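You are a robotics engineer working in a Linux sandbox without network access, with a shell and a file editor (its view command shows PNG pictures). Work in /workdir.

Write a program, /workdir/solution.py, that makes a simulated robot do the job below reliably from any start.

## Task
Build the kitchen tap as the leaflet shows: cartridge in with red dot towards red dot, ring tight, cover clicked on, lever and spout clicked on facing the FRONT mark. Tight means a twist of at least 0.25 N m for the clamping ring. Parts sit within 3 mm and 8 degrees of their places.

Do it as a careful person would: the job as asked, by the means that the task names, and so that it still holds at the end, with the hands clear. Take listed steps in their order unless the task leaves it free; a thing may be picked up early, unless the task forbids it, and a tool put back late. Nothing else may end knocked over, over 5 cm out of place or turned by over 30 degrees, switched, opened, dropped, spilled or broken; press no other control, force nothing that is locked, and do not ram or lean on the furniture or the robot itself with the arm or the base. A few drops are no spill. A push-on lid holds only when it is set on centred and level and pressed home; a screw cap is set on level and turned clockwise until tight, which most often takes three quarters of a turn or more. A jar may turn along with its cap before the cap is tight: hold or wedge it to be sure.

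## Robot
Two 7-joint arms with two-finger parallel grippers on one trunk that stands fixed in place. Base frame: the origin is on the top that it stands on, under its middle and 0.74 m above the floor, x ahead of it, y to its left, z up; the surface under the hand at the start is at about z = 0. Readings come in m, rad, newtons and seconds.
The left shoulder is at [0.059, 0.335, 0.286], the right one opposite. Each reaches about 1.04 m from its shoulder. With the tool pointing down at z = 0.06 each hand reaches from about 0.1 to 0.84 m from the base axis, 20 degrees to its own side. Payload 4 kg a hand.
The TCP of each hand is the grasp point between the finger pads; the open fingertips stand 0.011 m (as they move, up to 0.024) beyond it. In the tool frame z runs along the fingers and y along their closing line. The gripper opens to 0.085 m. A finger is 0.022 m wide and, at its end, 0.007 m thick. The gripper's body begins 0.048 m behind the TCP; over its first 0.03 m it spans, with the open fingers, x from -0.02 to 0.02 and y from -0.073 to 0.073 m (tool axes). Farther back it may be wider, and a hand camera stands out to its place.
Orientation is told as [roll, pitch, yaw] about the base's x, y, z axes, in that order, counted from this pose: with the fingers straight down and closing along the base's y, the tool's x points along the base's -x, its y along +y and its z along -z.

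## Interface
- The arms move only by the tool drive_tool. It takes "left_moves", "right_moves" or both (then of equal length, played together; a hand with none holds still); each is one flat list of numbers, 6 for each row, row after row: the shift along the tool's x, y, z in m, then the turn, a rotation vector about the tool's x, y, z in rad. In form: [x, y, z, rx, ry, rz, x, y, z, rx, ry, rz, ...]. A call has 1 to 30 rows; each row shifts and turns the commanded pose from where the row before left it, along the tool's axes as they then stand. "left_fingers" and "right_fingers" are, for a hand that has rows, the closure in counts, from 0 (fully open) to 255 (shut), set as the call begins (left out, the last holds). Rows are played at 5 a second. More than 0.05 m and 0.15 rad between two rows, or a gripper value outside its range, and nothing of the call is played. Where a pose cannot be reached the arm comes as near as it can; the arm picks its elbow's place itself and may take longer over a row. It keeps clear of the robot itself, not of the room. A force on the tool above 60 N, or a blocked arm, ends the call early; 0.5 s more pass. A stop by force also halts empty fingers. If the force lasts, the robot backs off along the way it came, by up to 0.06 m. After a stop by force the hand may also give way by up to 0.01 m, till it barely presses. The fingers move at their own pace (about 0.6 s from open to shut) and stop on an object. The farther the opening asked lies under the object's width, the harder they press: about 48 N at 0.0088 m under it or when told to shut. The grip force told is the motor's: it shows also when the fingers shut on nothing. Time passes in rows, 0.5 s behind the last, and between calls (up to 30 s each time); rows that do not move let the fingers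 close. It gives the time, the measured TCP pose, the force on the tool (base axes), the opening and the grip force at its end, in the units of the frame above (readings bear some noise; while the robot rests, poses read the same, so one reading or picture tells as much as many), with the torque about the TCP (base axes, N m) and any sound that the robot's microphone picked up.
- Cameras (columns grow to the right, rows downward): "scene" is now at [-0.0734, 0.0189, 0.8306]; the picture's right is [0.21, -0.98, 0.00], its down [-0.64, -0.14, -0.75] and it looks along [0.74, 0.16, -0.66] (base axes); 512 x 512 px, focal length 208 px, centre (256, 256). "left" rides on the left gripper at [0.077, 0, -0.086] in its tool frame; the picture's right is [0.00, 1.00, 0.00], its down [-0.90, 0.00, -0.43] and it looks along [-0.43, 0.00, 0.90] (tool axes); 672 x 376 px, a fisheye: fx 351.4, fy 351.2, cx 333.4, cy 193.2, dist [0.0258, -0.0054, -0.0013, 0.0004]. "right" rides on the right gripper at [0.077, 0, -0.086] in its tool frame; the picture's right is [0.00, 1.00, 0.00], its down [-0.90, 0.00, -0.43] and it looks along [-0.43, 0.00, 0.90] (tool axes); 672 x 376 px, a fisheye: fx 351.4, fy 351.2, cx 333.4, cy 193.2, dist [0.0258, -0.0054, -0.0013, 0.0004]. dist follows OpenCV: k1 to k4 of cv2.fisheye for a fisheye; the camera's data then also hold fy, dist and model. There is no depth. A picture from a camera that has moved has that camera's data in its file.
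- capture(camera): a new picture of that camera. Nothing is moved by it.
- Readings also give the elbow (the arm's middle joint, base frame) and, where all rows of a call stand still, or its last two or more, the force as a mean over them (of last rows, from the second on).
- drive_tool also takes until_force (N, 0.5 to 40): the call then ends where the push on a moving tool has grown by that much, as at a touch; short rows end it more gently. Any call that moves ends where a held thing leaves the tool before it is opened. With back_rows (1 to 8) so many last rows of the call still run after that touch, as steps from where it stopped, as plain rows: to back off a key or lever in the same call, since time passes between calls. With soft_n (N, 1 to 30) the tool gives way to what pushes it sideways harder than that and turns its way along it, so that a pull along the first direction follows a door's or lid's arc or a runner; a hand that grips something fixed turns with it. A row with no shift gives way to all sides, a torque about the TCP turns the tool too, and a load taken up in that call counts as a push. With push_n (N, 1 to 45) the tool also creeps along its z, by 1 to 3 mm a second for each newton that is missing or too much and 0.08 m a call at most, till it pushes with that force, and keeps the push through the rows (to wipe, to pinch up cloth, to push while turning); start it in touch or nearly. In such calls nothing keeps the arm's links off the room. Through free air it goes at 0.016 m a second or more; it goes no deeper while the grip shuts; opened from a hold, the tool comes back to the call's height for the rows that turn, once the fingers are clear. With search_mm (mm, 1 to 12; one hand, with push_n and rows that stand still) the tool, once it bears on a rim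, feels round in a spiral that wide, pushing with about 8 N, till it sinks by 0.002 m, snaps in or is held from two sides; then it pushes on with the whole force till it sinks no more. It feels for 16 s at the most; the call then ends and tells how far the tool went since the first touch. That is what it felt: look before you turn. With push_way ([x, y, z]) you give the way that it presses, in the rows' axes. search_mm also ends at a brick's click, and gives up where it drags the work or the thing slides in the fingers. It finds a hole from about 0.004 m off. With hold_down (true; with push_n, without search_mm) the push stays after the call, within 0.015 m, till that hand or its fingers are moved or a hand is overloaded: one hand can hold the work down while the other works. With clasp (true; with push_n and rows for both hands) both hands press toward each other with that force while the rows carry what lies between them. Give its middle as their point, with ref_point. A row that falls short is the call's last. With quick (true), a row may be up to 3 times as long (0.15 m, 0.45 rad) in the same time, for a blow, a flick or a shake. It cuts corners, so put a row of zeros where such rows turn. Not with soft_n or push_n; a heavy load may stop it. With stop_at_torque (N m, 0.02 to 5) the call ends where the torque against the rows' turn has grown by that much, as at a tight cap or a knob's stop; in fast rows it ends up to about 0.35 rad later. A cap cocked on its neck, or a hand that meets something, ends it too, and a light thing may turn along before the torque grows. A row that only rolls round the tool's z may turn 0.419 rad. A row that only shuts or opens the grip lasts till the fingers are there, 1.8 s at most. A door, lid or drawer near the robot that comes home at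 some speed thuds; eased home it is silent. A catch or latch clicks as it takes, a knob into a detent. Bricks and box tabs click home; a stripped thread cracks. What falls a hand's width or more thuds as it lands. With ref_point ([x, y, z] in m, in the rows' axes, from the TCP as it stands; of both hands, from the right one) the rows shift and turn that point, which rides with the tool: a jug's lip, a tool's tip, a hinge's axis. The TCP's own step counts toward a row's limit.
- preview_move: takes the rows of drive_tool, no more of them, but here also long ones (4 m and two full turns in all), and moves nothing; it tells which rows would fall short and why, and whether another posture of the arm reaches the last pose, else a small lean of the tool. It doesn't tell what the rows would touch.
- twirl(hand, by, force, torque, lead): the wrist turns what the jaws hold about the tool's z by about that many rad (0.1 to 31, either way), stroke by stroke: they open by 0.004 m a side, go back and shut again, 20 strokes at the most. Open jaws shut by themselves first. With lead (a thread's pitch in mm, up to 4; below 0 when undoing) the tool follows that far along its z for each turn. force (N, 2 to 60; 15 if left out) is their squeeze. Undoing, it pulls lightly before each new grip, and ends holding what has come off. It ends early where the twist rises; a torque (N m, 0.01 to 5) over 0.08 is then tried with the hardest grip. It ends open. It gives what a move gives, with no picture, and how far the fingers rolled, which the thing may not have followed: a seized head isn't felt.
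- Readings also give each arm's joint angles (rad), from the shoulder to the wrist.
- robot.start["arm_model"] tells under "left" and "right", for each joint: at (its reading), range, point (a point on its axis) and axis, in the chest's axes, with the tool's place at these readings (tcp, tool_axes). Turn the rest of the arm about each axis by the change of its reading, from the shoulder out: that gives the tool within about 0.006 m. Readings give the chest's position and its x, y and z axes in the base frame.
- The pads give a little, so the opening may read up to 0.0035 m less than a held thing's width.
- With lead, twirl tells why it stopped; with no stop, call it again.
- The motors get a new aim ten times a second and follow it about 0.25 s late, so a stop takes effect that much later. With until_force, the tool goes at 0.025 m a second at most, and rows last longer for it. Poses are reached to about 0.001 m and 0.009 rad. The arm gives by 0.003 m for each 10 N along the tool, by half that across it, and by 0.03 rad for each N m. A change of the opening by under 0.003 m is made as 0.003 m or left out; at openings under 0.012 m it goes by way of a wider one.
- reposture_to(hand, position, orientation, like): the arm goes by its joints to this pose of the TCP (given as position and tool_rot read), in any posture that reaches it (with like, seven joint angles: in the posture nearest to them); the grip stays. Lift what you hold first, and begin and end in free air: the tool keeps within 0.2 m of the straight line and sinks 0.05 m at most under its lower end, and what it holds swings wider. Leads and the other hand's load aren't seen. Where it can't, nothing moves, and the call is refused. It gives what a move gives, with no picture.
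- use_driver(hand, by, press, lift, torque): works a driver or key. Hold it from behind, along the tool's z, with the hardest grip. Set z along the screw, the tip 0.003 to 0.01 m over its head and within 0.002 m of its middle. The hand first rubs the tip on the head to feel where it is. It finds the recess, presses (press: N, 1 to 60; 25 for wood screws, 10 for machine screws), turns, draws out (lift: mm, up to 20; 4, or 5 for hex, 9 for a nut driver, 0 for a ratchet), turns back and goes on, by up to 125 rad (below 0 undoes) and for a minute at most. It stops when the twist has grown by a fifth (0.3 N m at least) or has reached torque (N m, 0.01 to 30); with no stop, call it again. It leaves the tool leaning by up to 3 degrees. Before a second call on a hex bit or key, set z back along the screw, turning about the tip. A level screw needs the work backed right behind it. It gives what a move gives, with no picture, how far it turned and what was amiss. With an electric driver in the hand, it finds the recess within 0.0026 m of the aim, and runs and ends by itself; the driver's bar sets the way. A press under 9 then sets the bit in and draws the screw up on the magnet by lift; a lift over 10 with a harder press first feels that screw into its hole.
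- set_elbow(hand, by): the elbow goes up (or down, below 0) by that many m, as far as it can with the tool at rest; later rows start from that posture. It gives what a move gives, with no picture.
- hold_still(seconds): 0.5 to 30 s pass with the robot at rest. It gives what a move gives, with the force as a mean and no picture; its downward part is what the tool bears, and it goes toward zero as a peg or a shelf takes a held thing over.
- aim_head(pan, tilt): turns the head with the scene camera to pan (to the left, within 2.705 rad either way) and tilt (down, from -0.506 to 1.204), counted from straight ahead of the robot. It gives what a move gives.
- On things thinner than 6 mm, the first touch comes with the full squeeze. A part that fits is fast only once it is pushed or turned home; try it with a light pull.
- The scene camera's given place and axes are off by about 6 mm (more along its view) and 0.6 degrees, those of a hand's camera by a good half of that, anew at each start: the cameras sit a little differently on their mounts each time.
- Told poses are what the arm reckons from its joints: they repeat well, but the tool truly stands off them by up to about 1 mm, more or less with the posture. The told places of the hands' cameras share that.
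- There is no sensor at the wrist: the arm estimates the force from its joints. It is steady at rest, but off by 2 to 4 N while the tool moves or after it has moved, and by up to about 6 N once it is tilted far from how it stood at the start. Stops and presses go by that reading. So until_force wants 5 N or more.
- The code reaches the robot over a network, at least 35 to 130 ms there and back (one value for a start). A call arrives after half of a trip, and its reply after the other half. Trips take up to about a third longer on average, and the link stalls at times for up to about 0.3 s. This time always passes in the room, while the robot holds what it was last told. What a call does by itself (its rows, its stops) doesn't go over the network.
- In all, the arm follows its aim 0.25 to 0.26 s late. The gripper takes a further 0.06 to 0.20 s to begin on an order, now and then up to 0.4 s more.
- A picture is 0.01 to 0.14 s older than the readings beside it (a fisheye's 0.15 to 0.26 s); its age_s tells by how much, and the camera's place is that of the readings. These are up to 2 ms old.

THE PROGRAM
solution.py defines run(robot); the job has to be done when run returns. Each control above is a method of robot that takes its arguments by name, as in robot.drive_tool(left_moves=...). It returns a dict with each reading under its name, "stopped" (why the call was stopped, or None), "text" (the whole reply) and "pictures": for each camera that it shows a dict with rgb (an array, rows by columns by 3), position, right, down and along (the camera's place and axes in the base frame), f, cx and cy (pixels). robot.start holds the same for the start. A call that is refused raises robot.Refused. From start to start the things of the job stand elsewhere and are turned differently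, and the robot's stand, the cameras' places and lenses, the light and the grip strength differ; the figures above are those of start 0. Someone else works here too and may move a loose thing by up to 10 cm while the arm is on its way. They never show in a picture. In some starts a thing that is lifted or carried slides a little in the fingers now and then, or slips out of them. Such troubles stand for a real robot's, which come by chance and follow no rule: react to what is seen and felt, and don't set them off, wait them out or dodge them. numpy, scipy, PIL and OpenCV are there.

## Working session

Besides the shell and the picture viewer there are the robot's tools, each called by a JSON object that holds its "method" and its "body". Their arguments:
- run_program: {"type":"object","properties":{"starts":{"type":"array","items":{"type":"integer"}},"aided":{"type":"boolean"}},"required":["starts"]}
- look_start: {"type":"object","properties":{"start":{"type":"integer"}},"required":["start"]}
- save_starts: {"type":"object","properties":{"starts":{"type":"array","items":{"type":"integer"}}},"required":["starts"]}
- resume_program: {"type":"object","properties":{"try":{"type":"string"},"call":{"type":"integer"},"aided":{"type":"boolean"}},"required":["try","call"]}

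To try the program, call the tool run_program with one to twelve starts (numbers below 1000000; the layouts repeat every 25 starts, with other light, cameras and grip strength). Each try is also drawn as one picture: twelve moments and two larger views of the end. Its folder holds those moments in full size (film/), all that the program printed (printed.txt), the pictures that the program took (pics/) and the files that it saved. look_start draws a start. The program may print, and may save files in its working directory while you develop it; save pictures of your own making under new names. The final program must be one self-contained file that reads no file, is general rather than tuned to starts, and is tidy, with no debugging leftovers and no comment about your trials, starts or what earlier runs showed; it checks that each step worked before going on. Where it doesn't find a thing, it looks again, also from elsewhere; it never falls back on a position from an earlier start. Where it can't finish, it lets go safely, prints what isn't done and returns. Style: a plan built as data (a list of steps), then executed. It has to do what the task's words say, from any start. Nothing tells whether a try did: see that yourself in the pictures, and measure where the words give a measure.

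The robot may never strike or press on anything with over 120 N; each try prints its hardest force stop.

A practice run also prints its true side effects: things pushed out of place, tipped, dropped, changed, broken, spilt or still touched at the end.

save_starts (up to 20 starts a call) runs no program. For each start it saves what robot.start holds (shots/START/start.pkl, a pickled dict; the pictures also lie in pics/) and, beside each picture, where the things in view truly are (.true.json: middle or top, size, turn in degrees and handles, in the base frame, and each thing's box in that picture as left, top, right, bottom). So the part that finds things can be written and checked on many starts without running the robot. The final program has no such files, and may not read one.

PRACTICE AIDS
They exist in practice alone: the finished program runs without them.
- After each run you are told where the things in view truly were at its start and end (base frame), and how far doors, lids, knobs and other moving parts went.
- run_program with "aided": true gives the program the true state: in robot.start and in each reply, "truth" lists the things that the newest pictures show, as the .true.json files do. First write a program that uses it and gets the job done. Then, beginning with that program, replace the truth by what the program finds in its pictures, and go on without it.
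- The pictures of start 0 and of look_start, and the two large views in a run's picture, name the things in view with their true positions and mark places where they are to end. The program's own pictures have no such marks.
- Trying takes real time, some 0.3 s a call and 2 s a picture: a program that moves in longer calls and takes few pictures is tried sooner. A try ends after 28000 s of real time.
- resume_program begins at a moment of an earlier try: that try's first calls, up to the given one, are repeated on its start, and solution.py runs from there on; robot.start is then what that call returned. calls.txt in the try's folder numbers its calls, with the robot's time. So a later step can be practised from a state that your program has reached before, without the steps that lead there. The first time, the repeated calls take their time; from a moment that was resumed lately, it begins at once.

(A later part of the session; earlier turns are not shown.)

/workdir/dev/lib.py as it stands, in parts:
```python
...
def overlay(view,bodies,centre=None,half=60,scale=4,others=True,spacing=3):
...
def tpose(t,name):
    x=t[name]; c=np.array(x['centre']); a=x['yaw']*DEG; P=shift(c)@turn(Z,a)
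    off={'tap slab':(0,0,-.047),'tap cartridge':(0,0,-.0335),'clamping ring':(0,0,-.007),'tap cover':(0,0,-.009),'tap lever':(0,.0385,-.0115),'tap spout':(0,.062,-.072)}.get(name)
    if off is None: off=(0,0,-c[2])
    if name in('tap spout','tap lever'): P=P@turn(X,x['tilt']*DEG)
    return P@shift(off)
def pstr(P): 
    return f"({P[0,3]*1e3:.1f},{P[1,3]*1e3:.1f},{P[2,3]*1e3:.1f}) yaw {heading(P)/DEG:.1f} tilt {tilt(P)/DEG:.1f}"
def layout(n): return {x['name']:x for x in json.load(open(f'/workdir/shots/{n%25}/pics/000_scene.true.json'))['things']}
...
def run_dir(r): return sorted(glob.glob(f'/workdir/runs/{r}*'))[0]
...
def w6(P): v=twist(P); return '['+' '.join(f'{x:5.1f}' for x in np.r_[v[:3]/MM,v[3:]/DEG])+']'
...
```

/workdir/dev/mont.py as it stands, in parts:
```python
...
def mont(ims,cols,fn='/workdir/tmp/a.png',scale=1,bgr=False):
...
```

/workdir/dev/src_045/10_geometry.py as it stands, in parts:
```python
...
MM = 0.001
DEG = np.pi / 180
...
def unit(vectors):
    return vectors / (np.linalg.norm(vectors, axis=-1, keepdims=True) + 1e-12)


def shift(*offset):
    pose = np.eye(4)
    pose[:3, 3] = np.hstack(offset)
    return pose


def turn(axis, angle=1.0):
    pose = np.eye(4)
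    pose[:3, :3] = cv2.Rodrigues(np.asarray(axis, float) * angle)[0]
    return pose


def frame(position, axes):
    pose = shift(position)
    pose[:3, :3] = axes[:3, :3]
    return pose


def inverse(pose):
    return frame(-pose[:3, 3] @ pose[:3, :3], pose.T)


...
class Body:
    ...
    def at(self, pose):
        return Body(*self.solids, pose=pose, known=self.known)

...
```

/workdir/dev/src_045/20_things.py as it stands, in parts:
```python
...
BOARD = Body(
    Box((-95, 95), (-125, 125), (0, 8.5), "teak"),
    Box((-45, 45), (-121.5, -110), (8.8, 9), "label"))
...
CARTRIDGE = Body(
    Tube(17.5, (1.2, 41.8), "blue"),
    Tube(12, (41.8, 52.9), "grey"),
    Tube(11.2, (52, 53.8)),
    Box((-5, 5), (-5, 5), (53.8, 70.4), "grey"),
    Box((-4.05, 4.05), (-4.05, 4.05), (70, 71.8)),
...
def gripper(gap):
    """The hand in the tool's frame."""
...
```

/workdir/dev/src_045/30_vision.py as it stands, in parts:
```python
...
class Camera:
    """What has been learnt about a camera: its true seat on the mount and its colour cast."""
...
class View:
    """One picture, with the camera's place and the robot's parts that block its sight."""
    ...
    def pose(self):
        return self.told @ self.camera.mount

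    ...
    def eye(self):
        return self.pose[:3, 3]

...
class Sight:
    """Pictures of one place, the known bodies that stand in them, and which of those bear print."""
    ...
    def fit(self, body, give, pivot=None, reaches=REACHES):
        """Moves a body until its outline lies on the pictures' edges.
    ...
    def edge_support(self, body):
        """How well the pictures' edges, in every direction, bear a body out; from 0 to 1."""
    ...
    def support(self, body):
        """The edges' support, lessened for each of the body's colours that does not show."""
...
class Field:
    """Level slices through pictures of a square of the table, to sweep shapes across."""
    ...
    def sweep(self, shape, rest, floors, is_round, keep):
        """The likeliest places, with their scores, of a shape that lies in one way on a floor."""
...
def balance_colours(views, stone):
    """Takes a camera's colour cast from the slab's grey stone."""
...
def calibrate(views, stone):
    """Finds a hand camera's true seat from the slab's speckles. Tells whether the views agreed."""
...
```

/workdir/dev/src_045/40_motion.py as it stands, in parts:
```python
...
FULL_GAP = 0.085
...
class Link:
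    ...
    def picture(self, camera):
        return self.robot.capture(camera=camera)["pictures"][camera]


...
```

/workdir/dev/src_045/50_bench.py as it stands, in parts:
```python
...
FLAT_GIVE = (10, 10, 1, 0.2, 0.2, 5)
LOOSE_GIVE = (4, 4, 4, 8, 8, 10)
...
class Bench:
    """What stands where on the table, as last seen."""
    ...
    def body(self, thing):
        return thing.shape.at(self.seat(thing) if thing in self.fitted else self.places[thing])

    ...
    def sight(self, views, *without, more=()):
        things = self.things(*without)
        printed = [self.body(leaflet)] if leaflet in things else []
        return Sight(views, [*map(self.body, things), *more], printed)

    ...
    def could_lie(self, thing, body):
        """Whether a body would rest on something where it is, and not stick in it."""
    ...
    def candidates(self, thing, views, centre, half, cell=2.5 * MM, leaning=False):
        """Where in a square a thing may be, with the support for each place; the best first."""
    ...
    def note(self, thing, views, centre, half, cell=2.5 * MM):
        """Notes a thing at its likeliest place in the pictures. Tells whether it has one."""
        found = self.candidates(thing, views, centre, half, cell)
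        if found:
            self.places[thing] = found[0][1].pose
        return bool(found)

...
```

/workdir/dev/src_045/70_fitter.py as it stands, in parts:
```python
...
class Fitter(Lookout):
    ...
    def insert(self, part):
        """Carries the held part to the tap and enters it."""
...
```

```bash
cd /workdir && sed -n 50,215p runs/046_start418/calls.txt | awk '{printf "%s:%s:%s ", $1,$2,substr($4,1,4)}'; echo; ls runs/046_start418/pics/*.png | head -70 | xargs -n1 basename | tr '\n' ' '; cat dev/lib.py dev/mont.py dev/log.py; cat runs/046_start418/pics/0[67]*right.json | head -c 900
```

```text
50:130.9:capt 51:134.2:repo 52:135.1:repo 53:136.4:hold 54:136.5:capt 55:138.6:repo 56:139.9:hold 57:139.9:capt 58:150.4:repo 59:154.4:repo 60:155.8:hold 61:155.9:capt 62:161.9:repo 63:163.1:hold 64:163.2:capt 65:168.9:repo 66:170.2:hold 67:170.2:capt 68:203.7:repo 69:204.9:hold 70:205.0:capt 71:210.3:repo 72:211.6:hold 73:211.6:capt 74:221.4:repo 75:222.6:hold 76:222.7:capt 77:228.7:repo 78:229.9:hold 79:229.9:capt 80:235.7:repo 81:236.9:hold 82:237.0:capt 83:256.3:repo 84:257.6:hold 85:257.6:capt 86:262.9:repo 87:264.2:hold 88:264.2:capt 89:290.8:repo 90:292.0:hold 91:292.1:capt 92:297.4:repo 93:298.7:hold 94:298.8:capt 95:309.2:repo 96:310.4:hold 97:310.5:capt 98:316.5:repo 99:317.8:hold 100:317.8:capt 101:323.6:repo 102:324.9:hold 103:324.9:capt 104:343.9:repo 105:345.1:hold 106:345.2:capt 107:350.5:repo 108:351.7:hold 109:351.8:capt 110:371.5:repo 111:372.8:hold 112:372.8:capt 113:378.1:repo 114:379.4:hold 115:379.4:capt 116:389.8:repo 117:391.0:hold 118:391.1:capt 119:397.0:repo 120:398.2:hold 121:398.3:capt 122:404.5:repo 123:405.7:hold 124:405.8:capt 125:428.2:repo 126:432.9:repo 127:434.1:hold 128:434.2:capt 129:440.5:repo 130:441.8:hold 131:441.8:capt 132:447.9:repo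 133:449.2:hold 134:449.2:capt 135:479.1:repo 136:484.3:repo 137:489.2:repo 138:490.5:hold 139:490.6:capt 140:496.8:repo 141:498.0:hold 142:498.1:capt 143:504.2:repo 144:505.5:hold 145:505.5:capt 146:516.6:repo 147:517.9:hold 148:517.9:capt 149:523.1:repo 150:524.3:hold 151:524.4:capt 152:547.4:repo 153:548.6:hold 154:548.7:capt 155:553.8:repo 156:555.0:hold 157:555.1:capt 158:564.9:repo 159:566.2:hold 160:566.2:capt 161:572.6:repo 162:573.9:hold 163:573.9:capt 164:579.7:repo 165:581.0:hold 166:581.0:capt 167:609.3:repo 168:615.0:repo 169:616.2:hold 170:616.3:capt 171:622.4:repo 172:623.6:hold 173:623.7:capt 174:629.7:repo 175:631.0:hold 176:631.0:capt 177:656.7:repo 178:662.4:repo 179:663.6:hold 180:663.7:capt 181:668.0:repo 182:669.2:hold 183:669.3:capt 184:672.0:repo 185:676.0:repo 186:682.3:repo 187:696.4:repo 188:697.7:hold 189:697.7:capt 190:703.0:repo 191:704.3:hold 192:704.3:capt 193:711.0:driv 194:713.3:repo 195:714.5:hold 196:714.6:capt 197:717.2:driv 198:718.3:hold 199:719.0:driv 200:720.1:hold 201:720.9:driv 202:722.0:hold 203:722.8:driv 204:723.8:hold 205:724.6:driv 206:725.7:driv 207:727.0:hold 208:727.0:capt 209:728.2:driv 210:730.6:repo 211:732.2:repo 212:733.7:repo 213:734.9:hold 214:735.0:capt 215:736.8:hold 
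000_left.png 000_right.png 000_scene.png 013_scene.png 017_left.png 021_left.png 025_left.png 028_left.png 032_left.png 035_left.png 040_left.png 044_left.png 048_left.png 054_right.png 058_right.png 061_right.png 065_right.png 069_right.png 073_right.png 078_right.png 082_right.png 085_right.png 089_right.png 092_right.png 096_right.png 099_right.png 103_right.png 107_right.png 110_right.png 114_right.png 117_right.png 121_right.png 124_right.png 127_right.png 131_right.png 134_right.png 138_right.png 141_right.png 144_right.png 148_right.png 151_right.png 156_left.png 159_left.png 162_left.png 168_right.png 171_right.png 175_right.png 178_right.png 181_right.png 185_right.png 188_right.png 191_right.png 194_right.png 198_right.png 203_right.png 206_right.png 209_right.png 228_right.png 231_right.png 259_right.png 262_right.png 266_right.png 278_right.png 285_right.png 296_right.png 311_right.png 322_right.png 325_right.png 328_right.png 331_right.png import sys,glob,pickle,json,time; sys.path.insert(0,'/workdir/dev')
for _f in sorted(glob.glob('/workdir/dev/src/*.py')): exec(compile(open(_f).read(),_f,'exec'))
from mont import mont
np.set_printoptions(precision=2,suppress=True,linewidth=170)
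def overlay(view,bodies,centre=None,half=60,scale=4,others=True,spacing=3):
    im=np.asarray(view.picture['rgb'])
    if centre is None: x0=y0=0; crop=im
    else:
        u=view.project(np.asarray(centre,float)); x0=int(np.clip(u[0]-half,0,im.shape[1]-2*half)); y0=int(np.clip(u[1]-half,0,im.shape[0]-2*half)); crop=im[y0:y0+2*half,x0:x0+2*half]
    out=cv2.resize(np.ascontiguousarray(crop),None,fx=scale,fy=scale,interpolation=cv2.INTER_CUBIC)
    for k,b in enumerate(bodies):
        L=Sight([view],[o for o in bodies if o is not b] if others else []).outline(view,b,spacing)
        for p in view.project(L[:,:3]):
            cv2.circle(out,(int(((p[0]-x0+.5)*scale-.5)*16),int(((p[1]-y0+.5)*scale-.5)*16)),int(16*max(.6,scale/4)),[(0,255,0),(255,0,255),(0,255,255),(255,0,0)][k%4],-1,cv2.LINE_AA,4)
    return out
def tpose(t,name):
    x=t[name]; c=np.array(x['centre']); a=x['yaw']*DEG; P=shift(c)@turn(Z,a)
    off={'tap slab':(0,0,-.047),'tap cartridge':(0,0,-.0335),'clamping ring':(0,0,-.007),'tap cover':(0,0,-.009),'tap lever':(0,.0385,-.0115),'tap spout':(0,.062,-.072)}.get(name)
    if off is None: off=(0,0,-c[2])
    if name in('tap spout','tap lever'): P=P@turn(X,x['tilt']*DEG)
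    return P@shift(off)
def pstr(P): 
    return f"({P[0,3]*1e3:.1f},{P[1,3]*1e3:.1f},{P[2,3]*1e3:.1f}) yaw {heading(P)/DEG:.1f} tilt {tilt(P)/DEG:.1f}"
def layout(n): return {x['name']:x for x in json.load(open(f'/workdir/shots/{n%25}/pics/000_scene.true.json'))['things']}
def load17(n,h):
    S=pickle.load(open(f'/workdir/runs/017_start{n}/shots.pkl','rb')); m,b,P=pickle.load(open('/workdir/tmp/cal17.pkl','rb'))[n,h]
    cam=Camera(m,b,True); V={}
    for s in S:
        if s['cam']==h: V.setdefault(s['tag'],[]).append(View(s['pic'],cam,[gripper(s['gap']).at(s['tool'])]))
    return V,P
NAMES={'cartridge':'tap cartridge','clamping ring':'clamping ring','cover':'tap cover','lever':'tap lever','spout':'tap spout','slab':'tap slab'}
THING={t.name:t for t in PARTS+[slab,leaflet]+BOARDS}
def run_dir(r): return sorted(glob.glob(f'/workdir/runs/{r}*'))[0]
def views_of(r):
    out=pickle.load(open(run_dir(r)+'/views.pkl','rb'))
    for d in out: d['view']=View(d['pic'],Camera(d['mount'],d['balance'],True),[gripper(d['gap']).at(d['tool'])])
    return out
def bench_of(d):
    b=Bench(); b.places={THING[k]:v for k,v in d['places'].items()}; return b
def w6(P): v=twist(P); return '['+' '.join(f'{x:5.1f}' for x in np.r_[v[:3]/MM,v[3:]/DEG])+']'
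def tagged(r):
    out={}; tag='stock'
    for d in pickle.load(open(run_dir(r)+'/views.pkl','rb')):
        if 'tag' in d: tag=d['tag']; continue
        d['view']=View(d['pic'],Camera(d['mount'],d['balance'],True),[gripper(d['gap']).at(d['tool'])]); out.setdefault(tag,[]).append(d)
    return out
def scored(sight,view,body,centre=None,half=110,scale=3):
    centre=body.middle if centre is None else centre
    im=np.asarray(view.picture['rgb']); u=view.project(np.asarray(centre,float)); x0=int(np.clip(u[0]-half,0,im.shape[1]-2*half)); y0=int(np.clip(u[1]-half,0,im.shape[0]-2*half))
    out=cv2.resize(np.ascontiguousarray(im[y0:y0+2*half,x0:x0+2*half]),None,fx=scale,fy=scale,interpolation=cv2.INTER_CUBIC)
    L=sight.outline(view,body)
    if len(L):
        _,o,c=view.trace(L,2); s=c*np.exp(-(o/1.1)**2)
        for p,v in zip(view.project(L[:,:3]),s): cv2.circle(out,(int(((p[0]-x0+.5)*scale-.5)*16),int(((p[1]-y0+.5)*scale-.5)*16)),20,(0,255,0) if v>.35 else (0,0,255),-1,cv2.LINE_AA,4)
    return out
import pickle,sys,cv2,numpy as np
def mont(ims,cols,fn='/workdir/tmp/a.png',scale=1,bgr=False):
    ims=[cv2.resize(np.ascontiguousarray(i),None,fx=scale,fy=scale,interpolation=cv2.INTER_CUBIC) if scale!=1 else i for i in ims]
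    h=max(i.shape[0] for i in ims); w=max(i.shape[1] for i in ims)
    rows=-(-len(ims)//cols); out=np.zeros((rows*h,cols*w,3),np.uint8)
    for k,i in enumerate(ims):
        if i.ndim==2: i=np.dstack([i]*3)
        out[k//cols*h:k//cols*h+i.shape[0],k%cols*w:k%cols*w+i.shape[1]]=i
    cv2.imwrite(fn,out if bgr else out[...,::-1])


# ---- dev logging
import pickle, time, traceback
_LOG=[]; _F=[None]; _T0=time.process_time(); _AID=[False]; _TRUE={}
_NAMES={'cartridge':'tap cartridge','clamping ring':'clamping ring','cover':'tap cover','lever':'tap lever','spout':'tap spout','slab':'tap slab'}
def _t(): return f"[{_F[0].link.readings['t']:.0f}s c{_F[0].link.calls}]"
def _p(P): return f"({P[0,3]*1e3:.1f},{P[1,3]*1e3:.1f},{P[2,3]*1e3:.1f}) y{heading(P)/DEG:.1f} t{tilt(P)/DEG:.1f}"
def _w(P): v=twist(P); return '['+' '.join(f'{x:.1f}' for x in np.r_[v[:3]/MM,v[3:]/DEG])+']'
def _note(*a): _LOG.append(('text',' '.join(map(str,(_t(),*a)))))
def _wrap(cls,name,after=None,before=None):
    f=getattr(cls,name)
    def g(self,*a,**k):
        s=before(self,*a,**k) if before else None
        r=f(self,*a,**k)
        if after: after(self,r,s,*a,**k)
        return r
    setattr(cls,name,g)
Link.calls=0
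def _call(self,r,s,control,**k):
    self.calls+=1
    if r['stopped'] or 'heard' in r['text']: _note('  !',control,str(r['stopped'])[:110],[l for l in r['text'].splitlines() if 'heard' in l])
_wrap(Link,'call',_call)
def _picture(self,camera):
    r=self.robot.capture(camera=camera); self.calls+=1
    for x in r.get('truth') or []: _TRUE[x['name']]=x
    return r['pictures'][camera]
Link.picture=_picture
def _look(self,v,s):
    h=self.hand
    _LOG.append(('view',dict(call=self.link.calls,side=h.side,pic=v.picture,tool=h.pose,gap=h.gap,mount=h.camera.mount.copy(),balance=h.camera.balance.copy(),
        load=h.load and (h.load.part.name,h.load.hold.copy()),places={t.name:self.bench.body(t).pose for t in self.bench.places},truth=dict(_TRUE),by=traceback.extract_stack()[-4].name+'/'+traceback.extract_stack()[-3].name)))
_wrap(Lookout,'look',_look)
_wrap(Bench,'candidates',lambda self,r,s,thing,views,*a,**k:_note('cand',thing.name,*a[3:],f'{time.process_time()-s:.1f}s',*[f'{sp:.2f} {_p(b.pose)}' for sp,b in r[:2]]),lambda *a,**k:time.process_time())
_wrap(Lookout,'learn_camera',lambda self,r,s:_note('camera',self.hand.side,_w(self.hand.camera.mount),'slab',_p(self.bench.places[slab])))
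_wrap(Fitter,'shove',None,lambda self,part:print(_t(),'shove',part.name,_p(self.bench.places[part])))
_wrap(Fitter,'take',lambda self,r,s,hand,part,holds:r and _note('took',part.name,self.hand.side,f'gap {self.hand.gap*1e3:.1f} lean {tilt(self.hand.pose@TOOL_DOWN)/DEG:.0f} hover-fit',_w(inverse(s)@self.bench.places[part]),len(holds),'holds'),lambda self,hand,part,holds:self.bench.places[part])
def _hold(self,r,s,view):
    h=self.hand; _note('hold',_w(h.load.hold@inverse(s)),f'support {self.bench.sight([view],h.load.part).edge_support(h.held):.2f}')
_wrap(Fitter,'check_hold',_hold,lambda self,view:self.hand.load.hold)
_wrap(Fitter,'aim',lambda self,r,s,**k:_note('  seat',_w(inverse(s)@self.bench.seat(self.hand.load.part)),f'h {self.held_height()*1e3:.1f}'),lambda self,**k:self.bench.seat(self.hand.load.part))
_wrap(Fitter,'remeasure_hold',lambda self,r,s,view:_note('remeasured',_w(self.hand.load.hold@inverse(s)),f'own support {self.bench.sight([view],self.hand.load.part).edge_support(self.hand.held):.2f}'),lambda self,view:self.hand.load.hold)
_wrap(Lookout,'side_view',lambda self,r,s:_note('side view',r is not None))
def _bear(self,r,s,force,seconds=1,**k):
    f=_F[0]; off=_w(inverse(f.bench.seat(self.load.part)@turn(Z,self.load.swivel))@self.held.pose) if self.load else f'tips {(self.pose[2,3]-finger_reach(self.gap))*1e3:.1f}'
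    _note('  bear',force,*k,self.reading('ft_force'),off)
_wrap(Hand,'bear_down',_bear)
_wrap(Fitter,'insert',lambda self,r,s,part:_note('entered',part.name,_w(inverse(self.bench.seat(part)@turn(Z,self.hand.load.swivel))@self.hand.held.pose),f'swivel {self.hand.load.swivel/DEG:.0f}',self.hand.reading('ft_force')))
_wrap(Lookout,'examine',lambda self,r,s,part,guess:r and apart(self.bench.seat(part),self.bench.places[part])[0]<.05 and _note('seen',part.name,_w(inverse(self.bench.seat(part))@self.bench.places[part])))
_wrap(Fitter,'turn_over',None,lambda self,part:print(_t(),'turn over',part.name,_p(self.bench.places[part])))
_wrap(Fitter,'recover',None,lambda self,s:s and (print(_t()),_note('SETBACK',s)))
_wrap(Hand,'roll_to',lambda self,r,s,a:_note('  roll',s.round(2),'->',self.joints.round(2)),lambda self,a:self.joints)
_wrap(Fitter,'__init__',lambda self,r,s,robot:_F.__setitem__(0,self))
_run=run
def run(robot):
    try: _run(robot)
    finally:
        print(_t(),f'cpu {time.process_time()-_T0:.0f}s')
        open('log.txt','w').write('\n'.join(x for k,x in _LOG if k=='text')+'\n')
        pickle.dump([x for k,x in _LOG if k=='view'],open('views.pkl','wb'))
_call0=Link.call
def _call1(self,control,**k):
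    try: return _call0(self,control,**k)
    except Unreachable as e:
        _note('  refused',str(e)[:200],np.round(k.get('position',[]),3),np.round(k.get('like',[]),2),'from',np.round(self.readings.get(f"{k.get('hand')}_joint angles",[]),2)); raise
Link.call=_call1
_wrap(Hand,'reach',lambda self,r,s,options,ob:r is None and _note('  reach failed',self.side,len(options),'options',traceback.extract_stack()[-3].name))
_wrap(Hand,'reposture',lambda self,r,s,pose,joints:(np.abs(self.joints-joints).max()>.3 or np.abs(s-joints).max()>2.8) and _note('  repostured',s.round(2),'->',joints.round(2),'got',self.joints.round(2)),lambda self,pose,joints:self.joints)
{"position": [0.5225, 0.043, 0.226], "right": [0.3391, -0.9407, 0.0003], "down": [-0.8453, -0.3045, 0.439], "along": [-0.413, -0.1491, -0.8985], "f": 351.4, "cx": 333.4, "cy": 193.2, "fy": 351.2, "dist": [0.0258, -0.0054, -0.0013, 0.0004], "model": "fisheye", "age_s": 0.24}{"position": [0.5407, 0.1293, 0.2075], "right": [0.9373, -0.3485, -0.0024], "down": [-0.2319, -0.6285, 0.7424], "along": [-0.2602, -0.6952, -0.67], "f": 351.4, "cx": 333.4, "cy": 193.2, "fy": 351.2, "dist": [0.0258, -0.0054, -0.0013, 0.0004], "model": "fisheye", "age_s": 0.218}{"position": [0.4661, 0.107, 0.2237], "right": [0.868, 0.4966, -0.0004], "down": [0.4389, -0.7667, 0.4685], "along": [0.2324, -0.4069, -0.8835], "f": 351.4, "cx": 333.4, "cy": 193.2, "fy": 351.2, "dist": [0.0258, -0.0054, -0.0013, 0.0004], "model": "fisheye", "age_s": 0.244}{"position": [0.3434, 0.0446, 0.2337], "right": [0.1767, 0.9843, -0.0023]
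```

```bash
cd /workdir && python - <<'EOF'
import sys; sys.path.insert(0,'dev')
from mont import mont
import cv2
P='runs/046_start418/pics/'
ims=[cv2.imread(P+f'{n:03d}_right.png') for n in (78,82,85,89,92,96,107,110,185,188,191,194)]
mont(ims,3,'tmp/a.png',bgr=True)
EOF
```

```text
(no output)
```

View /workdir/tmp/a.png

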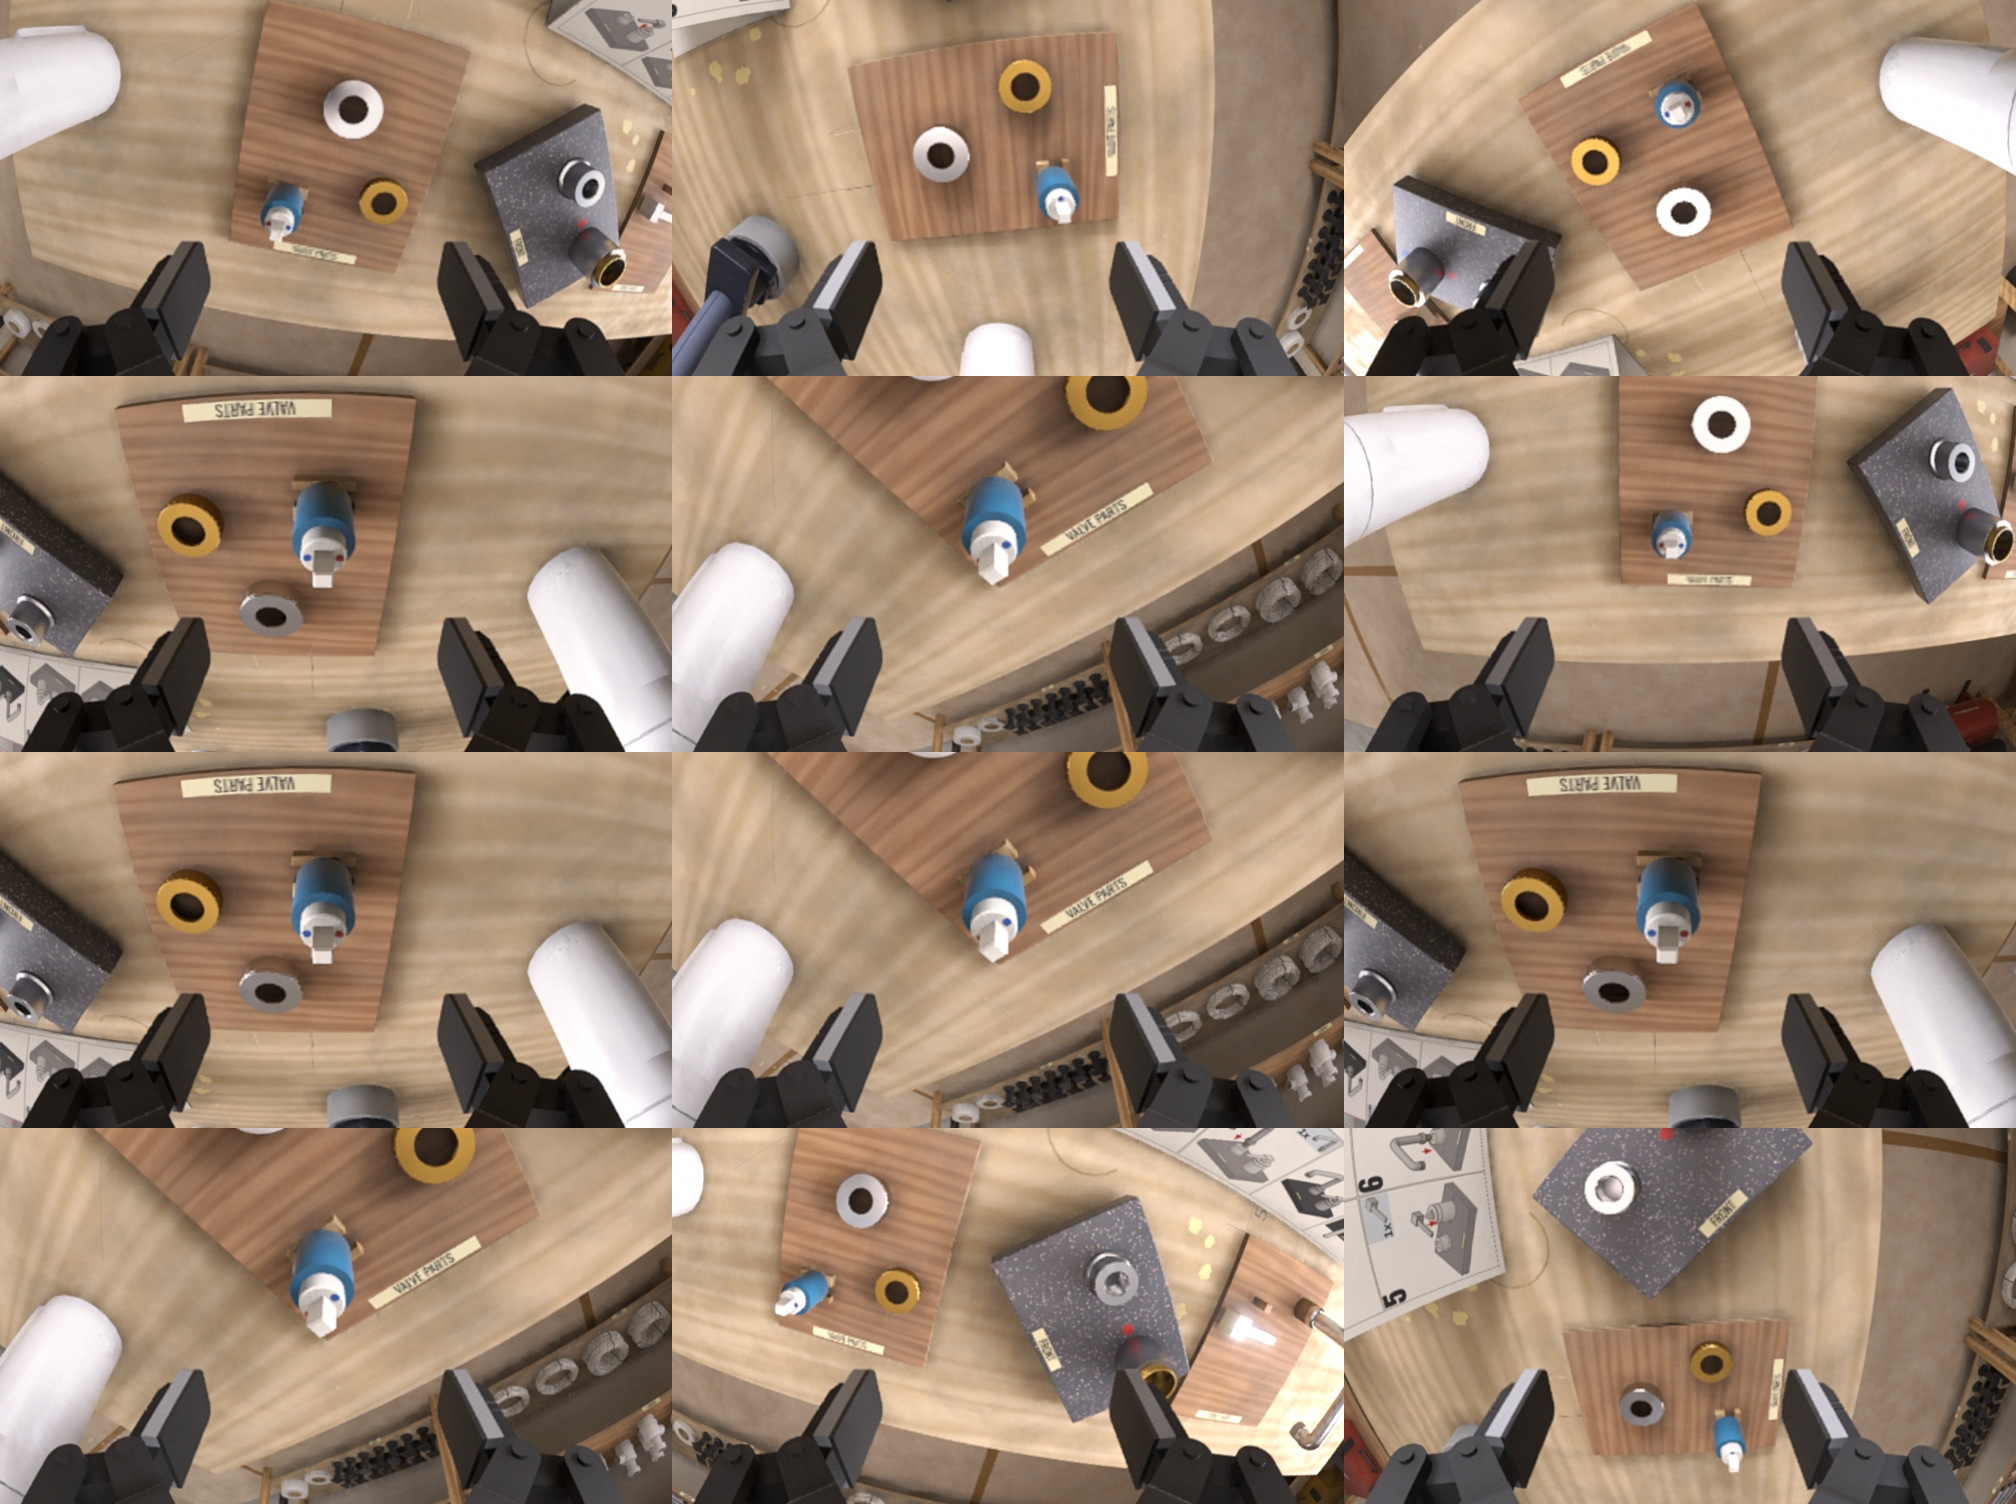

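```bash
cd /workdir && cat > dev/replay.py <<'EOF'
# offline helpers for clean runs (pics + json only)
exec(open('/workdir/dev/lib.py').read())
_r=np.array([0,1.,0]); _d=unit(np.array([-.9,0,-.43])); _a=np.cross(_r,_d)
LENS=frame(np.array([.077,0,-.086]),np.c_[_r,_d,_a])
def pic(run,n,side):
    f=f'{run_dir(run)}/pics/{n:03d}_{side}'
    p=json.load(open(f+'.json')); p['rgb']=cv2.imread(f+'.png')[...,::-1].copy(); return p
def mkview(run,n,side,cam,gap=FULL_GAP):
    v=View(pic(run,n,side),cam,[]); v.blinds=[gripper(gap).at(v.told@inverse(LENS))]; return v
def numbers(run,side): return sorted(int(f.split('/')[-1].split('_')[0]) for f in glob.glob(f'{run_dir(run)}/pics/*_{side}.png'))
EOF
cat > tmp/r418.py <<'EOF'
exec(open('/workdir/dev/replay.py').read())
run='046_start418'; cam=Camera(); b=Bench()
V=lambda *ns:[mkview(run,n,'right',cam) for n in ns]
b.places[slab]=shift(.478,.017,0)@turn(Z,-4*DEG)
vs=V(54,58,61,65,69,73)
balance_colours(vs,b.body(slab)); print(calibrate(vs,b.body(slab)), w6(cam.mount))
b.note(slab,vs[:3],b.body(slab).middle,.14,4*MM); print(calibrate(vs,b.body(slab)),w6(cam.mount),cam.balance)
b.places[slab]=b.sight(vs,slab).fit(b.body(slab),FLAT_GIVE).pose; balance_colours(vs,b.body(slab)); print(pstr(b.places[slab]),cam.balance)
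w=V(78,82,85)
f=b.candidates(any_board,w,np.array([.284,-.157,0]),.2,4*MM); print([(round(s,2),pstr(x.pose)) for s,x in f])
b.places[valve_board]=f[0][1].pose
for p in (cartridge,ring,cover):
    f=b.candidates(p,w,b.places[valve_board][:3,3],.24); print(p.name,[(round(s,2),pstr(x.pose)) for s,x in f])
    if f: b.places[p]=f[0][1].pose
true=CARTRIDGE.at(shift(.291,-.226,.018)@turn(Z,43*DEG))
for ns in ((89,92),(107,110),(185,188)):
    vs=V(*ns); f=b.candidates(cartridge,vs,true.middle,.085); print(ns,[(round(s,2),pstr(x.pose)) for s,x in f])
    s=b.sight(vs,cartridge); t=s.fit(true,LOOSE_GIVE); print('  true',pstr(t.pose),round(s.edge_support(t),2),round(s.support(t),2),b.could_lie(cartridge,t))
pickle.dump((cam.mount,cam.balance,{k.name:v for k,v in b.places.items()}),open('/workdir/tmp/r418.pkl','wb'))
EOF
OMP_NUM_THREADS=1 python tmp/r418.py
```

```text
True [  3.1   1.7  -1.1  -0.0   0.4   0.6]
True [  3.2   1.7  -1.2  -0.0   0.4   0.6] [0.97 1.01 1.02]
(480.1,17.5,-1.2) yaw -3.9 tilt 0.2 [0.97 1.01 1.02]
[(np.float64(0.25), '(275.2,-124.1,-3.6) yaw -46.3 tilt 0.2'), (np.float64(0.19), '(303.4,-159.8,-1.5) yaw -53.6 tilt 0.1')]
cartridge [(np.float64(0.41), '(291.6,-226.0,13.9) yaw 45.0 tilt 0.3')]
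clamping ring [(np.float64(0.69), '(348.0,-148.2,5.2) yaw -0.0 tilt 1.2')]
cover [(np.float64(0.69), '(253.5,-123.5,5.2) yaw 0.0 tilt 0.7'), (np.float64(0.2), '(296.0,111.0,32.7) yaw 128.4 tilt 98.4'), (np.float64(0.17), '(263.4,-137.8,37.7) yaw -53.4 tilt 100.0')]
(89, 92) [(np.float64(0.21), '(291.0,-223.8,10.4) yaw -48.1 tilt 6.3')]
  true (291.1,-225.4,15.5) yaw 47.0 tilt 0.6 0.45 0.4 False
(107, 110) [(np.float64(0.36), '(291.1,-225.4,15.4) yaw 46.7 tilt 0.6')]
  true (291.1,-225.4,15.4) yaw 46.7 tilt 0.6 0.41 0.36 True
(185, 188) [(np.float64(0.39), '(291.2,-225.6,15.3) yaw 46.5 tilt 0.6')]
  true (291.2,-225.6,15.3) yaw 46.4 tilt 0.6 0.43 0.38 True
```

```bash
cd /workdir && cat > tmp/boards.py <<'EOF'
exec(open('/workdir/dev/replay.py').read())
import os
out={}
for d in sorted(glob.glob('/workdir/runs/04[56]_*'))[int(sys.argv[1])::2]:
    run=os.path.basename(d); n=int(run.split('start')[1]); T=layout(n)
    for side in ('left','right'):
        cam=Camera(); b=Bench(); ns=numbers(run,side)[1:]
        views=[mkview(run,k,side,cam) for k in ns[:10]]
        k=next(i for i,v in enumerate(views) if v.told[2,3]>.31 and i>2)
        vs,w=views[:k],views[k:k+3]
        ts=tpose(T,'tap slab'); b.places[slab]=ts
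        balance_colours(vs,b.body(slab)); calibrate(vs,b.body(slab))
        b.note(slab,vs[:3],b.body(slab).middle,.14,4*MM); ok=calibrate(vs,b.body(slab))
        b.places[slab]=b.sight(vs,slab).fit(b.body(slab),FLAT_GIVE).pose; balance_colours(vs,b.body(slab))
        tb=tpose(T,'spout parts board' if side=='left' else 'valve parts board')@turn(Z,-np.pi/2)
        b.places[leaflet]=tpose(T,'tap leaflet')@turn(Z,-np.pi/2)
        f=b.candidates(any_board,w,tb[:3,3],.2,4*MM)
        s=b.sight(w); t=s.fit(BOARD.at(tb),FLAT_GIVE); t2=s.fit(BOARD.at(tb),(10,10,5,.2,.2,5))
        print(n,side[0],k,ok,'mount',w6(cam.mount),'slab',w6(inverse(ts)@b.places[slab])[:18],'| found',*[f'{sp:.2f} '+w6(inverse(tb)@x.pose) for sp,x in f[:1]],f'| true {s.support(t):.2f} {s.support(t2):.2f} z{t2.pose[2,3]*1e3:.1f}',flush=True)
        out[n,side]=dict(run=run,slab_ns=ns[:k],board_ns=ns[k:k+3],mount=cam.mount,balance=cam.balance,slab=b.places[slab],ts=ts,tb=tb,leaflet=b.places[leaflet])
pickle.dump(out,open(f'/workdir/tmp/boards{sys.argv[1]}.pkl','wb'))
EOF
export OMP_NUM_THREADS=1; python tmp/boards.py 0 > tmp/bo0.txt 2>&1 & python tmp/boards.py 1 > tmp/bo1.txt 2>&1; wait; sort tmp/bo0.txt tmp/bo1.txt
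```

```text
400 l 6 True mount [  1.5   3.2  -3.0  -0.1   0.1  -0.4] slab [  0.2   0.5   0.3 | found 0.57 [  0.6   0.3  -0.7  -0.2   0.0  90.1] | true 0.20 0.20 z2.2
400 r 6 True mount [ -0.6  -2.1   2.7   0.0   0.1   0.2] slab [  0.3  -0.1  -0.2 | found 0.56 [  1.1  -0.2  -0.3   0.1  -0.0  89.9] | true 0.20 0.20 z0.2
401 l 6 True mount [  3.1  -0.6   1.0  -0.1   0.2   0.3] slab [ -0.7   0.8   0.6 | found 0.50 [ -0.3   1.2   0.1   0.1   0.2  89.8] | true 0.16 0.16 z-1.6
401 r 6 True mount [  0.1   1.1  -2.2  -0.0  -0.0  -0.1] slab [ -0.4  -0.4  -1.4 | found 0.56 [  0.0   0.4  -1.8   0.3   0.3  90.0] | true 0.14 0.14 z-0.9
402 l 6 True mount [ -1.0  -0.4  -3.2  -0.4   0.4   0.3] slab [  0.5  -0.3   0.4 | found 0.53 [  0.4   1.6  -0.0   0.1   0.5  90.1] | true 0.18 0.19 z-2.7
402 r 6 True mount [ -0.6  -0.4  -0.9  -0.1   0.4  -0.3] slab [ -0.7   0.1  -0.6 | found 0.61 [ -0.5  -0.9  -1.1  -0.2  -0.3  90.6] | true 0.21 0.20 z0.6
403 l 6 True mount [ -1.4  -3.3   2.9  -0.1   0.2   0.3] slab [ -0.3   0.4   0.2 | found 0.54 [ -0.7   0.5  -0.1  -0.3   0.0  89.9] | true 0.18 0.17 z0.6
403 r 6 True mount [  3.5   0.3   2.7  -0.1   0.1   0.1] slab [ -0.0  -0.9  -0.4 | found 0.57 [  0.5  -0.1  -0.7   0.2   0.1  90.2] | true 0.16 0.16 z0.4
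404 l 6 True mount [  1.8  -1.1   0.7  -0.4  -0.3   0.1] slab [ -0.9   1.4   1.1 | found 0.49 [ -0.3  -1.3   0.7  -0.4   0.3  90.2] | true 0.13 0.13 z-0.7
404 r 6 True mount [ -2.6   0.2   1.3   0.1  -0.4  -0.2] slab [  0.3   0.3  -0.2 | found 0.54 [ -0.8  -0.0  -0.5  -0.3  -0.2  90.2] | true 0.16 0.16 z0.9
405 l 6 True mount [ -3.1   0.3  -0.2  -0.0   0.5   0.1] slab [  0.1   1.1   0.0 | found 0.58 [  0.5   1.3  -0.4  -0.1   0.1  90.3] | true 0.20 0.19 z1.1
405 r 6 True mount [  1.4   4.2  -0.8  -0.4  -0.0  -0.1] slab [  0.1   0.5   0.2 | found 0.49 [  1.1   1.0  -0.2  -0.2  -0.1  90.3] | true 0.16 0.17 z-2.0
406 l 6 True mount [  1.9  -1.0  -2.2  -0.0   0.4  -0.0] slab [ -1.1  -0.5   0.6 | found 0.59 [  2.2  -0.1   0.6   0.2   0.3  89.7] | true 0.21 0.23 z-6.5
406 r 6 True mount [ -5.3   2.6   1.1  -0.3   0.1   0.5] slab [ -0.3  -0.2  -0.5 | found 0.62 [  0.8  -0.2  -0.8  -0.2  -0.2  89.6] | true 0.15 0.15 z-3.9
407 l 6 True mount [ -1.1   1.3   1.6   0.4   0.1  -0.1] slab [ -1.2  -0.5   1.1 | found 0.58 [  0.1   1.5   0.4   0.1   0.3  90.0] | true 0.20 0.20 z1.0
407 r 6 True mount [  3.3  -0.9  -2.4  -0.4  -0.1  -0.1] slab [ -0.3  -1.1   0.3 | found 0.51 [  0.1   0.3  -0.4   0.2   0.0  89.8] | true 0.21 0.21 z1.3
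408 l 6 True mount [  0.0  -1.1  -0.6  -0.3  -0.3  -0.1] slab [  1.9   0.1   1.4 | found 0.56 [ -0.3   0.9   1.8   0.1  -0.3  90.1] | true 0.16 0.18 z9.2
408 r 6 True mount [ -1.4   1.7  -4.0  -0.1   0.0  -0.2] slab [  0.8  -0.9  -0.3 | found 0.56 [  0.1   0.7  -0.9  -0.4  -0.3  89.9] | true 0.22 0.22 z0.6
409 l 6 True mount [  2.1  -1.0   4.2  -0.0   0.1  -0.3] slab [ -1.2  -1.1   0.7 | found 0.54 [  1.5   0.0   0.9  -0.0   0.1  90.5] | true 0.16 0.16 z1.1
409 r 6 True mount [  0.3   1.0  -1.5   0.4   0.3   0.0] slab [ -0.2  -0.4  -0.4 | found 0.62 [  0.9   0.7  -1.4   0.2   0.2  89.4] | true 0.13 0.13 z0.6
410 l 6 True mount [  4.7   0.4   0.2  -0.0  -0.4   0.3] slab [ -2.0   1.6   0.9 | found 0.56 [ -0.3  -1.7   0.4  -0.1   0.3  89.9] | true 0.15 0.16 z2.8
410 r 6 True mount [ -0.7   1.6  -8.6   0.0   0.2   0.2] slab [  0.1   1.8  -0.8 | found 0.57 [ -1.1   0.5  -1.0   0.4  -0.1  90.5] | true 0.22 0.22 z1.7
411 l 6 True mount [  0.1   0.3  -3.0  -0.4  -0.0  -0.1] slab [ -0.7  -0.3   0.6 | found 0.54 [ -1.0   1.0   0.4   0.0   0.3  89.5] | true 0.17 0.17 z-0.7
411 r 6 True mount [  2.1   3.8   4.8   0.1  -0.2  -0.4] slab [ -0.5   0.4  -0.4 | found 0.62 [  0.0   0.9  -1.4   0.1   0.1  90.2] | true 0.19 0.19 z-0.2
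412 l 6 True mount [ -3.3  -0.7   1.4   0.2   0.1  -0.0] slab [ -0.8  -0.0   0.1 | found 0.57 [  0.2   1.0  -0.9   0.1   0.0  90.1] | true 0.22 0.22 z1.5
412 r 6 True mount [  0.0  -3.2  -2.6   0.1   0.4  -0.1] slab [ -0.1  -0.1  -0.3 | found 0.54 [  0.6   0.2  -0.8  -0.3  -0.2  90.3] | true 0.20 0.20 z0.2
413 l 6 True mount [  4.1   4.7   0.6  -0.3  -0.4   0.4] slab [  0.8   1.0   0.6 | found 0.47 [ -1.5   0.9  -0.3  -0.3   0.2  89.9] | true 0.14 0.15 z4.9
413 r 6 True mount [ -2.0  -0.5  -3.1  -0.2  -0.5  -0.1] slab [ -0.4  -1.1  -0.4 | found 0.48 [  0.8  -1.2  -0.4   0.1  -0.0  89.7] | true 0.18 0.18 z0.7
414 l 6 True mount [  2.0  -2.8   2.2  -0.2  -0.1  -0.3] slab [  0.9   0.6   1.1 | found 0.54 [  0.1   0.7   1.0  -0.1  -0.1  90.0] | true 0.18 0.18 z1.7
414 r 6 True mount [ -1.7   1.9   0.2  -0.3   0.2  -0.1] slab [  0.4  -0.3  -0.5 | found 0.55 [  0.8   0.2  -1.1  -0.4  -0.4  89.9] | true 0.22 0.22 z0.3
415 l 6 True mount [ -0.7   2.7   1.4  -0.4   0.4  -0.1] slab [ -0.6   1.0   0.1 | found 0.53 [ -0.1   2.2   0.4  -0.4  -0.1  89.9] | true 0.21 0.21 z0.2
415 r 6 True mount [ -0.4  -0.8   0.0  -0.3   0.2  -0.2] slab [ -0.2   0.4  -0.7 | found 0.57 [ -0.2   1.0  -0.1  -0.3  -0.5  90.4] | true 0.21 0.20 z0.6
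416 l 6 True mount [ -1.4  -0.4  -0.2   0.1   0.3   0.0] slab [ -0.7   0.6   0.1 | found 0.50 [  0.7  -0.9   0.0  -0.1   0.3  89.4] | true 0.17 0.18 z-5.9
416 r 6 True mount [ -1.1   3.3   2.8  -0.2   0.0  -0.1] slab [ -0.9   0.6   0.2 | found 0.55 [ -0.9  -1.1  -0.1  -0.0   0.1  89.8] | true 0.12 0.12 z1.0
417 l 6 True mount [ -1.8   0.6   6.1  -0.1  -0.2  -0.2] slab [  0.4   0.0  -0.3 | found 0.55 [ -0.1   0.6  -1.1  -0.2   0.2  90.0] | true 0.14 0.16 z6.5
417 r 6 True mount [ -0.4  -2.4   0.3  -0.0   0.6   0.4] slab [  0.7  -0.2   0.2 | found 0.58 [  0.9  -0.2  -0.6  -0.3  -0.2  89.3] | true 0.19 0.19 z-0.9
418 l 6 True mount [ -1.1  -2.0   1.9  -0.1   0.2  -0.3] slab [  0.2  -2.0   0.1 | found 0.54 [  2.6  -0.2  -0.8  -0.4   0.1  89.9] | true 0.21 0.21 z0.1
418 r 6 True mount [  3.2   1.7  -1.2  -0.0   0.4   0.6] slab [  2.1   0.6  -1.2 | found 0.25 [-30.1  16.0  -3.6  -0.2  -0.2   0.7] | true 0.18 0.19 z-2.0
419 l 6 True mount [  5.1   0.1  -7.3  -0.0  -0.0  -0.0] slab [ -0.4  -0.2   0.4 | found 0.57 [  0.2   0.0  -0.3  -0.0   0.1  89.8] | true 0.19 0.19 z-5.4
419 r 6 True mount [ -0.3   1.5   2.5   0.0   0.2   0.1] slab [ -0.1   0.0  -0.2 | found 0.56 [  0.9   0.2  -0.7  -0.3  -0.3  89.8] | true 0.21 0.21 z0.4
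420 l 6 True mount [  2.5   0.8   3.1  -0.2   0.2   0.2] slab [ -0.4   1.4  -0.2 | found 0.55 [ -0.2   0.4  -1.0   0.4  -0.1  90.2] | true 0.17 0.19 z5.9
420 r 6 True mount [ -1.4  -2.1  -0.3  -0.1  -0.0   0.0] slab [  0.9  -0.3  -0.6 | found 0.72 [  1.2   0.9  -1.0  -0.1  -0.2  90.2] | true 0.17 0.18 z-4.5
421 l 6 True mount [  2.4  -1.0  -1.6   0.1   0.1   0.1] slab [ -1.4  -0.8   0.8 | found 0.47 [ -0.3  -0.7   0.3   0.1  -0.1  89.7] | true 0.16 0.16 z-3.0
421 r 6 True mount [  1.1  -1.4  -2.0  -0.4   0.2  -0.2] slab [ -1.2  -0.5  -0.7 | found 0.61 [ -1.0  -0.1  -0.6  -0.3  -0.0  89.7] | true 0.19 0.19 z1.2
422 l 6 True mount [  3.0   0.6  -3.4   0.1  -0.0   0.3] slab [ -0.5   0.6  -0.2 | found 0.51 [ -0.5   0.9  -1.7  -0.3   0.4  89.9] | true 0.17 0.17 z-1.6
422 r 6 True mount [ -0.2  -2.0  -1.4  -0.1  -0.1   0.2] slab [  0.3   0.1  -0.4 | found 0.48 [ -0.4   0.5  -0.2  -0.1  -0.3  89.7] | true 0.20 0.19 z1.2
423 l 6 True mount [  4.1   1.8  -2.9   0.0   0.2  -0.3] slab [  0.3   0.2   0.1 | found 0.53 [  1.1   1.1  -0.4  -0.1   0.1  90.0] | true 0.18 0.19 z-2.9
423 r 6 True mount [  1.7   6.7  -0.7   0.0   0.5  -0.1] slab [ -0.4  -0.1  -0.2 | found 0.63 [  0.8   0.8  -0.3   0.2   0.1  89.4] | true 0.17 0.17 z0.7
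```

```bash
cd /workdir && cat > tmp/r418b.py <<'EOF'
exec(open('/workdir/dev/replay.py').read())
D={**pickle.load(open('/workdir/tmp/boards0.pkl','rb')),**pickle.load(open('/workdir/tmp/boards1.pkl','rb'))}
d=D[418,'right']; cam=Camera(d['mount'],d['balance'],True); b=Bench(); b.places[slab]=d['slab']
w=[mkview(d['run'],k,'right',cam) for k in d['board_ns']]; vs=[mkview(d['run'],k,'right',cam) for k in d['slab_ns']]
tb=d['tb']@turn(Z,np.pi/2); s=b.sight(w)
for give in (FLAT_GIVE,(10,10,5,.2,.2,5),(10,10,5,1,1,5)):
    t=s.fit(BOARD.at(tb),give); print(give,w6(inverse(tb)@t.pose),round(s.edge_support(t),2),round(s.support(t),2),b.could_lie(any_board,t))
t=s.fit(BOARD.at(tb),FLAT_GIVE)
F=Field(s,tb[:3,3],.2,4*MM)
for sc,x in F.sweep(BOARD,np.eye(4),(0,),False,5):
    y=s.fit(x,FLAT_GIVE); print(round(sc,2),w6(inverse(tb)@x.pose),'->',w6(inverse(tb)@y.pose),round(s.support(y),2),b.could_lie(any_board,y))
s0=b.sight(vs,slab); print('slab support',[round(Sight([v]).edge_support(b.body(slab)),2) for v in vs])
for v in vs+w:
    st=Sight([v]).fit(b.body(slab),(10,10,10,.2,.2,2)); print(w6(inverse(b.places[slab])@st.pose), v.picture['age_s'])
mont([overlay(v,[t,b.body(slab)],scale=1) for v in w]+[overlay(v,[b.body(slab)],scale=1) for v in vs],3)
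EOF
OMP_NUM_THREADS=1 python tmp/r418b.py
```

```text
(10, 10, 1, 0.2, 0.2, 5) [  0.9  -1.0  -3.6   0.4  -0.0   0.1] 0.62 0.62 False
(10, 10, 5, 0.2, 0.2, 5) [  0.8  -1.0  -3.8   0.4  -0.1   0.1] 0.62 0.62 False
(10, 10, 5, 1, 1, 5) [  0.8  -1.1  -3.7   0.6  -0.2   0.1] 0.62 0.62 False
-0.81 [  0.0   0.0   0.0   0.0   0.0 179.2] -> [  0.7   1.6  -5.1  -0.1  -0.1 -179.9] 0.27 False
-0.81 [  0.0   0.0   0.0   0.0   0.0   0.8] -> [  0.9  -1.0  -3.6   0.4  -0.0   0.1] 0.62 False
-1.02 [ 11.9 -16.6   0.0  -0.0  -0.0 -96.5] -> [ 12.3 -15.8  -0.8  -0.1   0.0 -96.8] 0.19 True
-1.04 [ 21.6  29.1   0.0   0.0   0.0  91.6] -> [ 21.4  29.4  -2.0   0.1   0.2  91.1] 0.18 True
-1.18 [  1.0 -110.3   0.0   0.0   0.0   0.8] -> [  0.9 -108.6  -4.6   0.2   0.1   0.0] 0.27 False
slab support [np.float64(0.59), np.float64(0.53), np.float64(0.59), np.float64(0.57), np.float64(0.55), np.float64(0.44)]
[  0.2  -0.5   1.2  -0.0   0.1   0.1] 0.229
[  1.0  -1.0   0.9  -0.2  -0.0  -0.1] 0.227
[  0.4   0.1   1.2   0.0  -0.1  -0.0] 0.24
[  0.4   0.4   0.4   0.1  -0.1   0.1] 0.218
[ -0.3   0.5   0.9   0.0  -0.1   0.0] 0.244
[ -1.0   0.2  -0.0  -0.1  -0.0   0.1] 0.217
[ -0.3   1.7  -2.1   0.1  -0.1  -0.1] 0.227
[  0.0   0.0   0.0   0.0   0.0   0.0] 0.248
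[  0.1   1.3  -3.1  -0.0  -0.1  -0.1] 0.246
```

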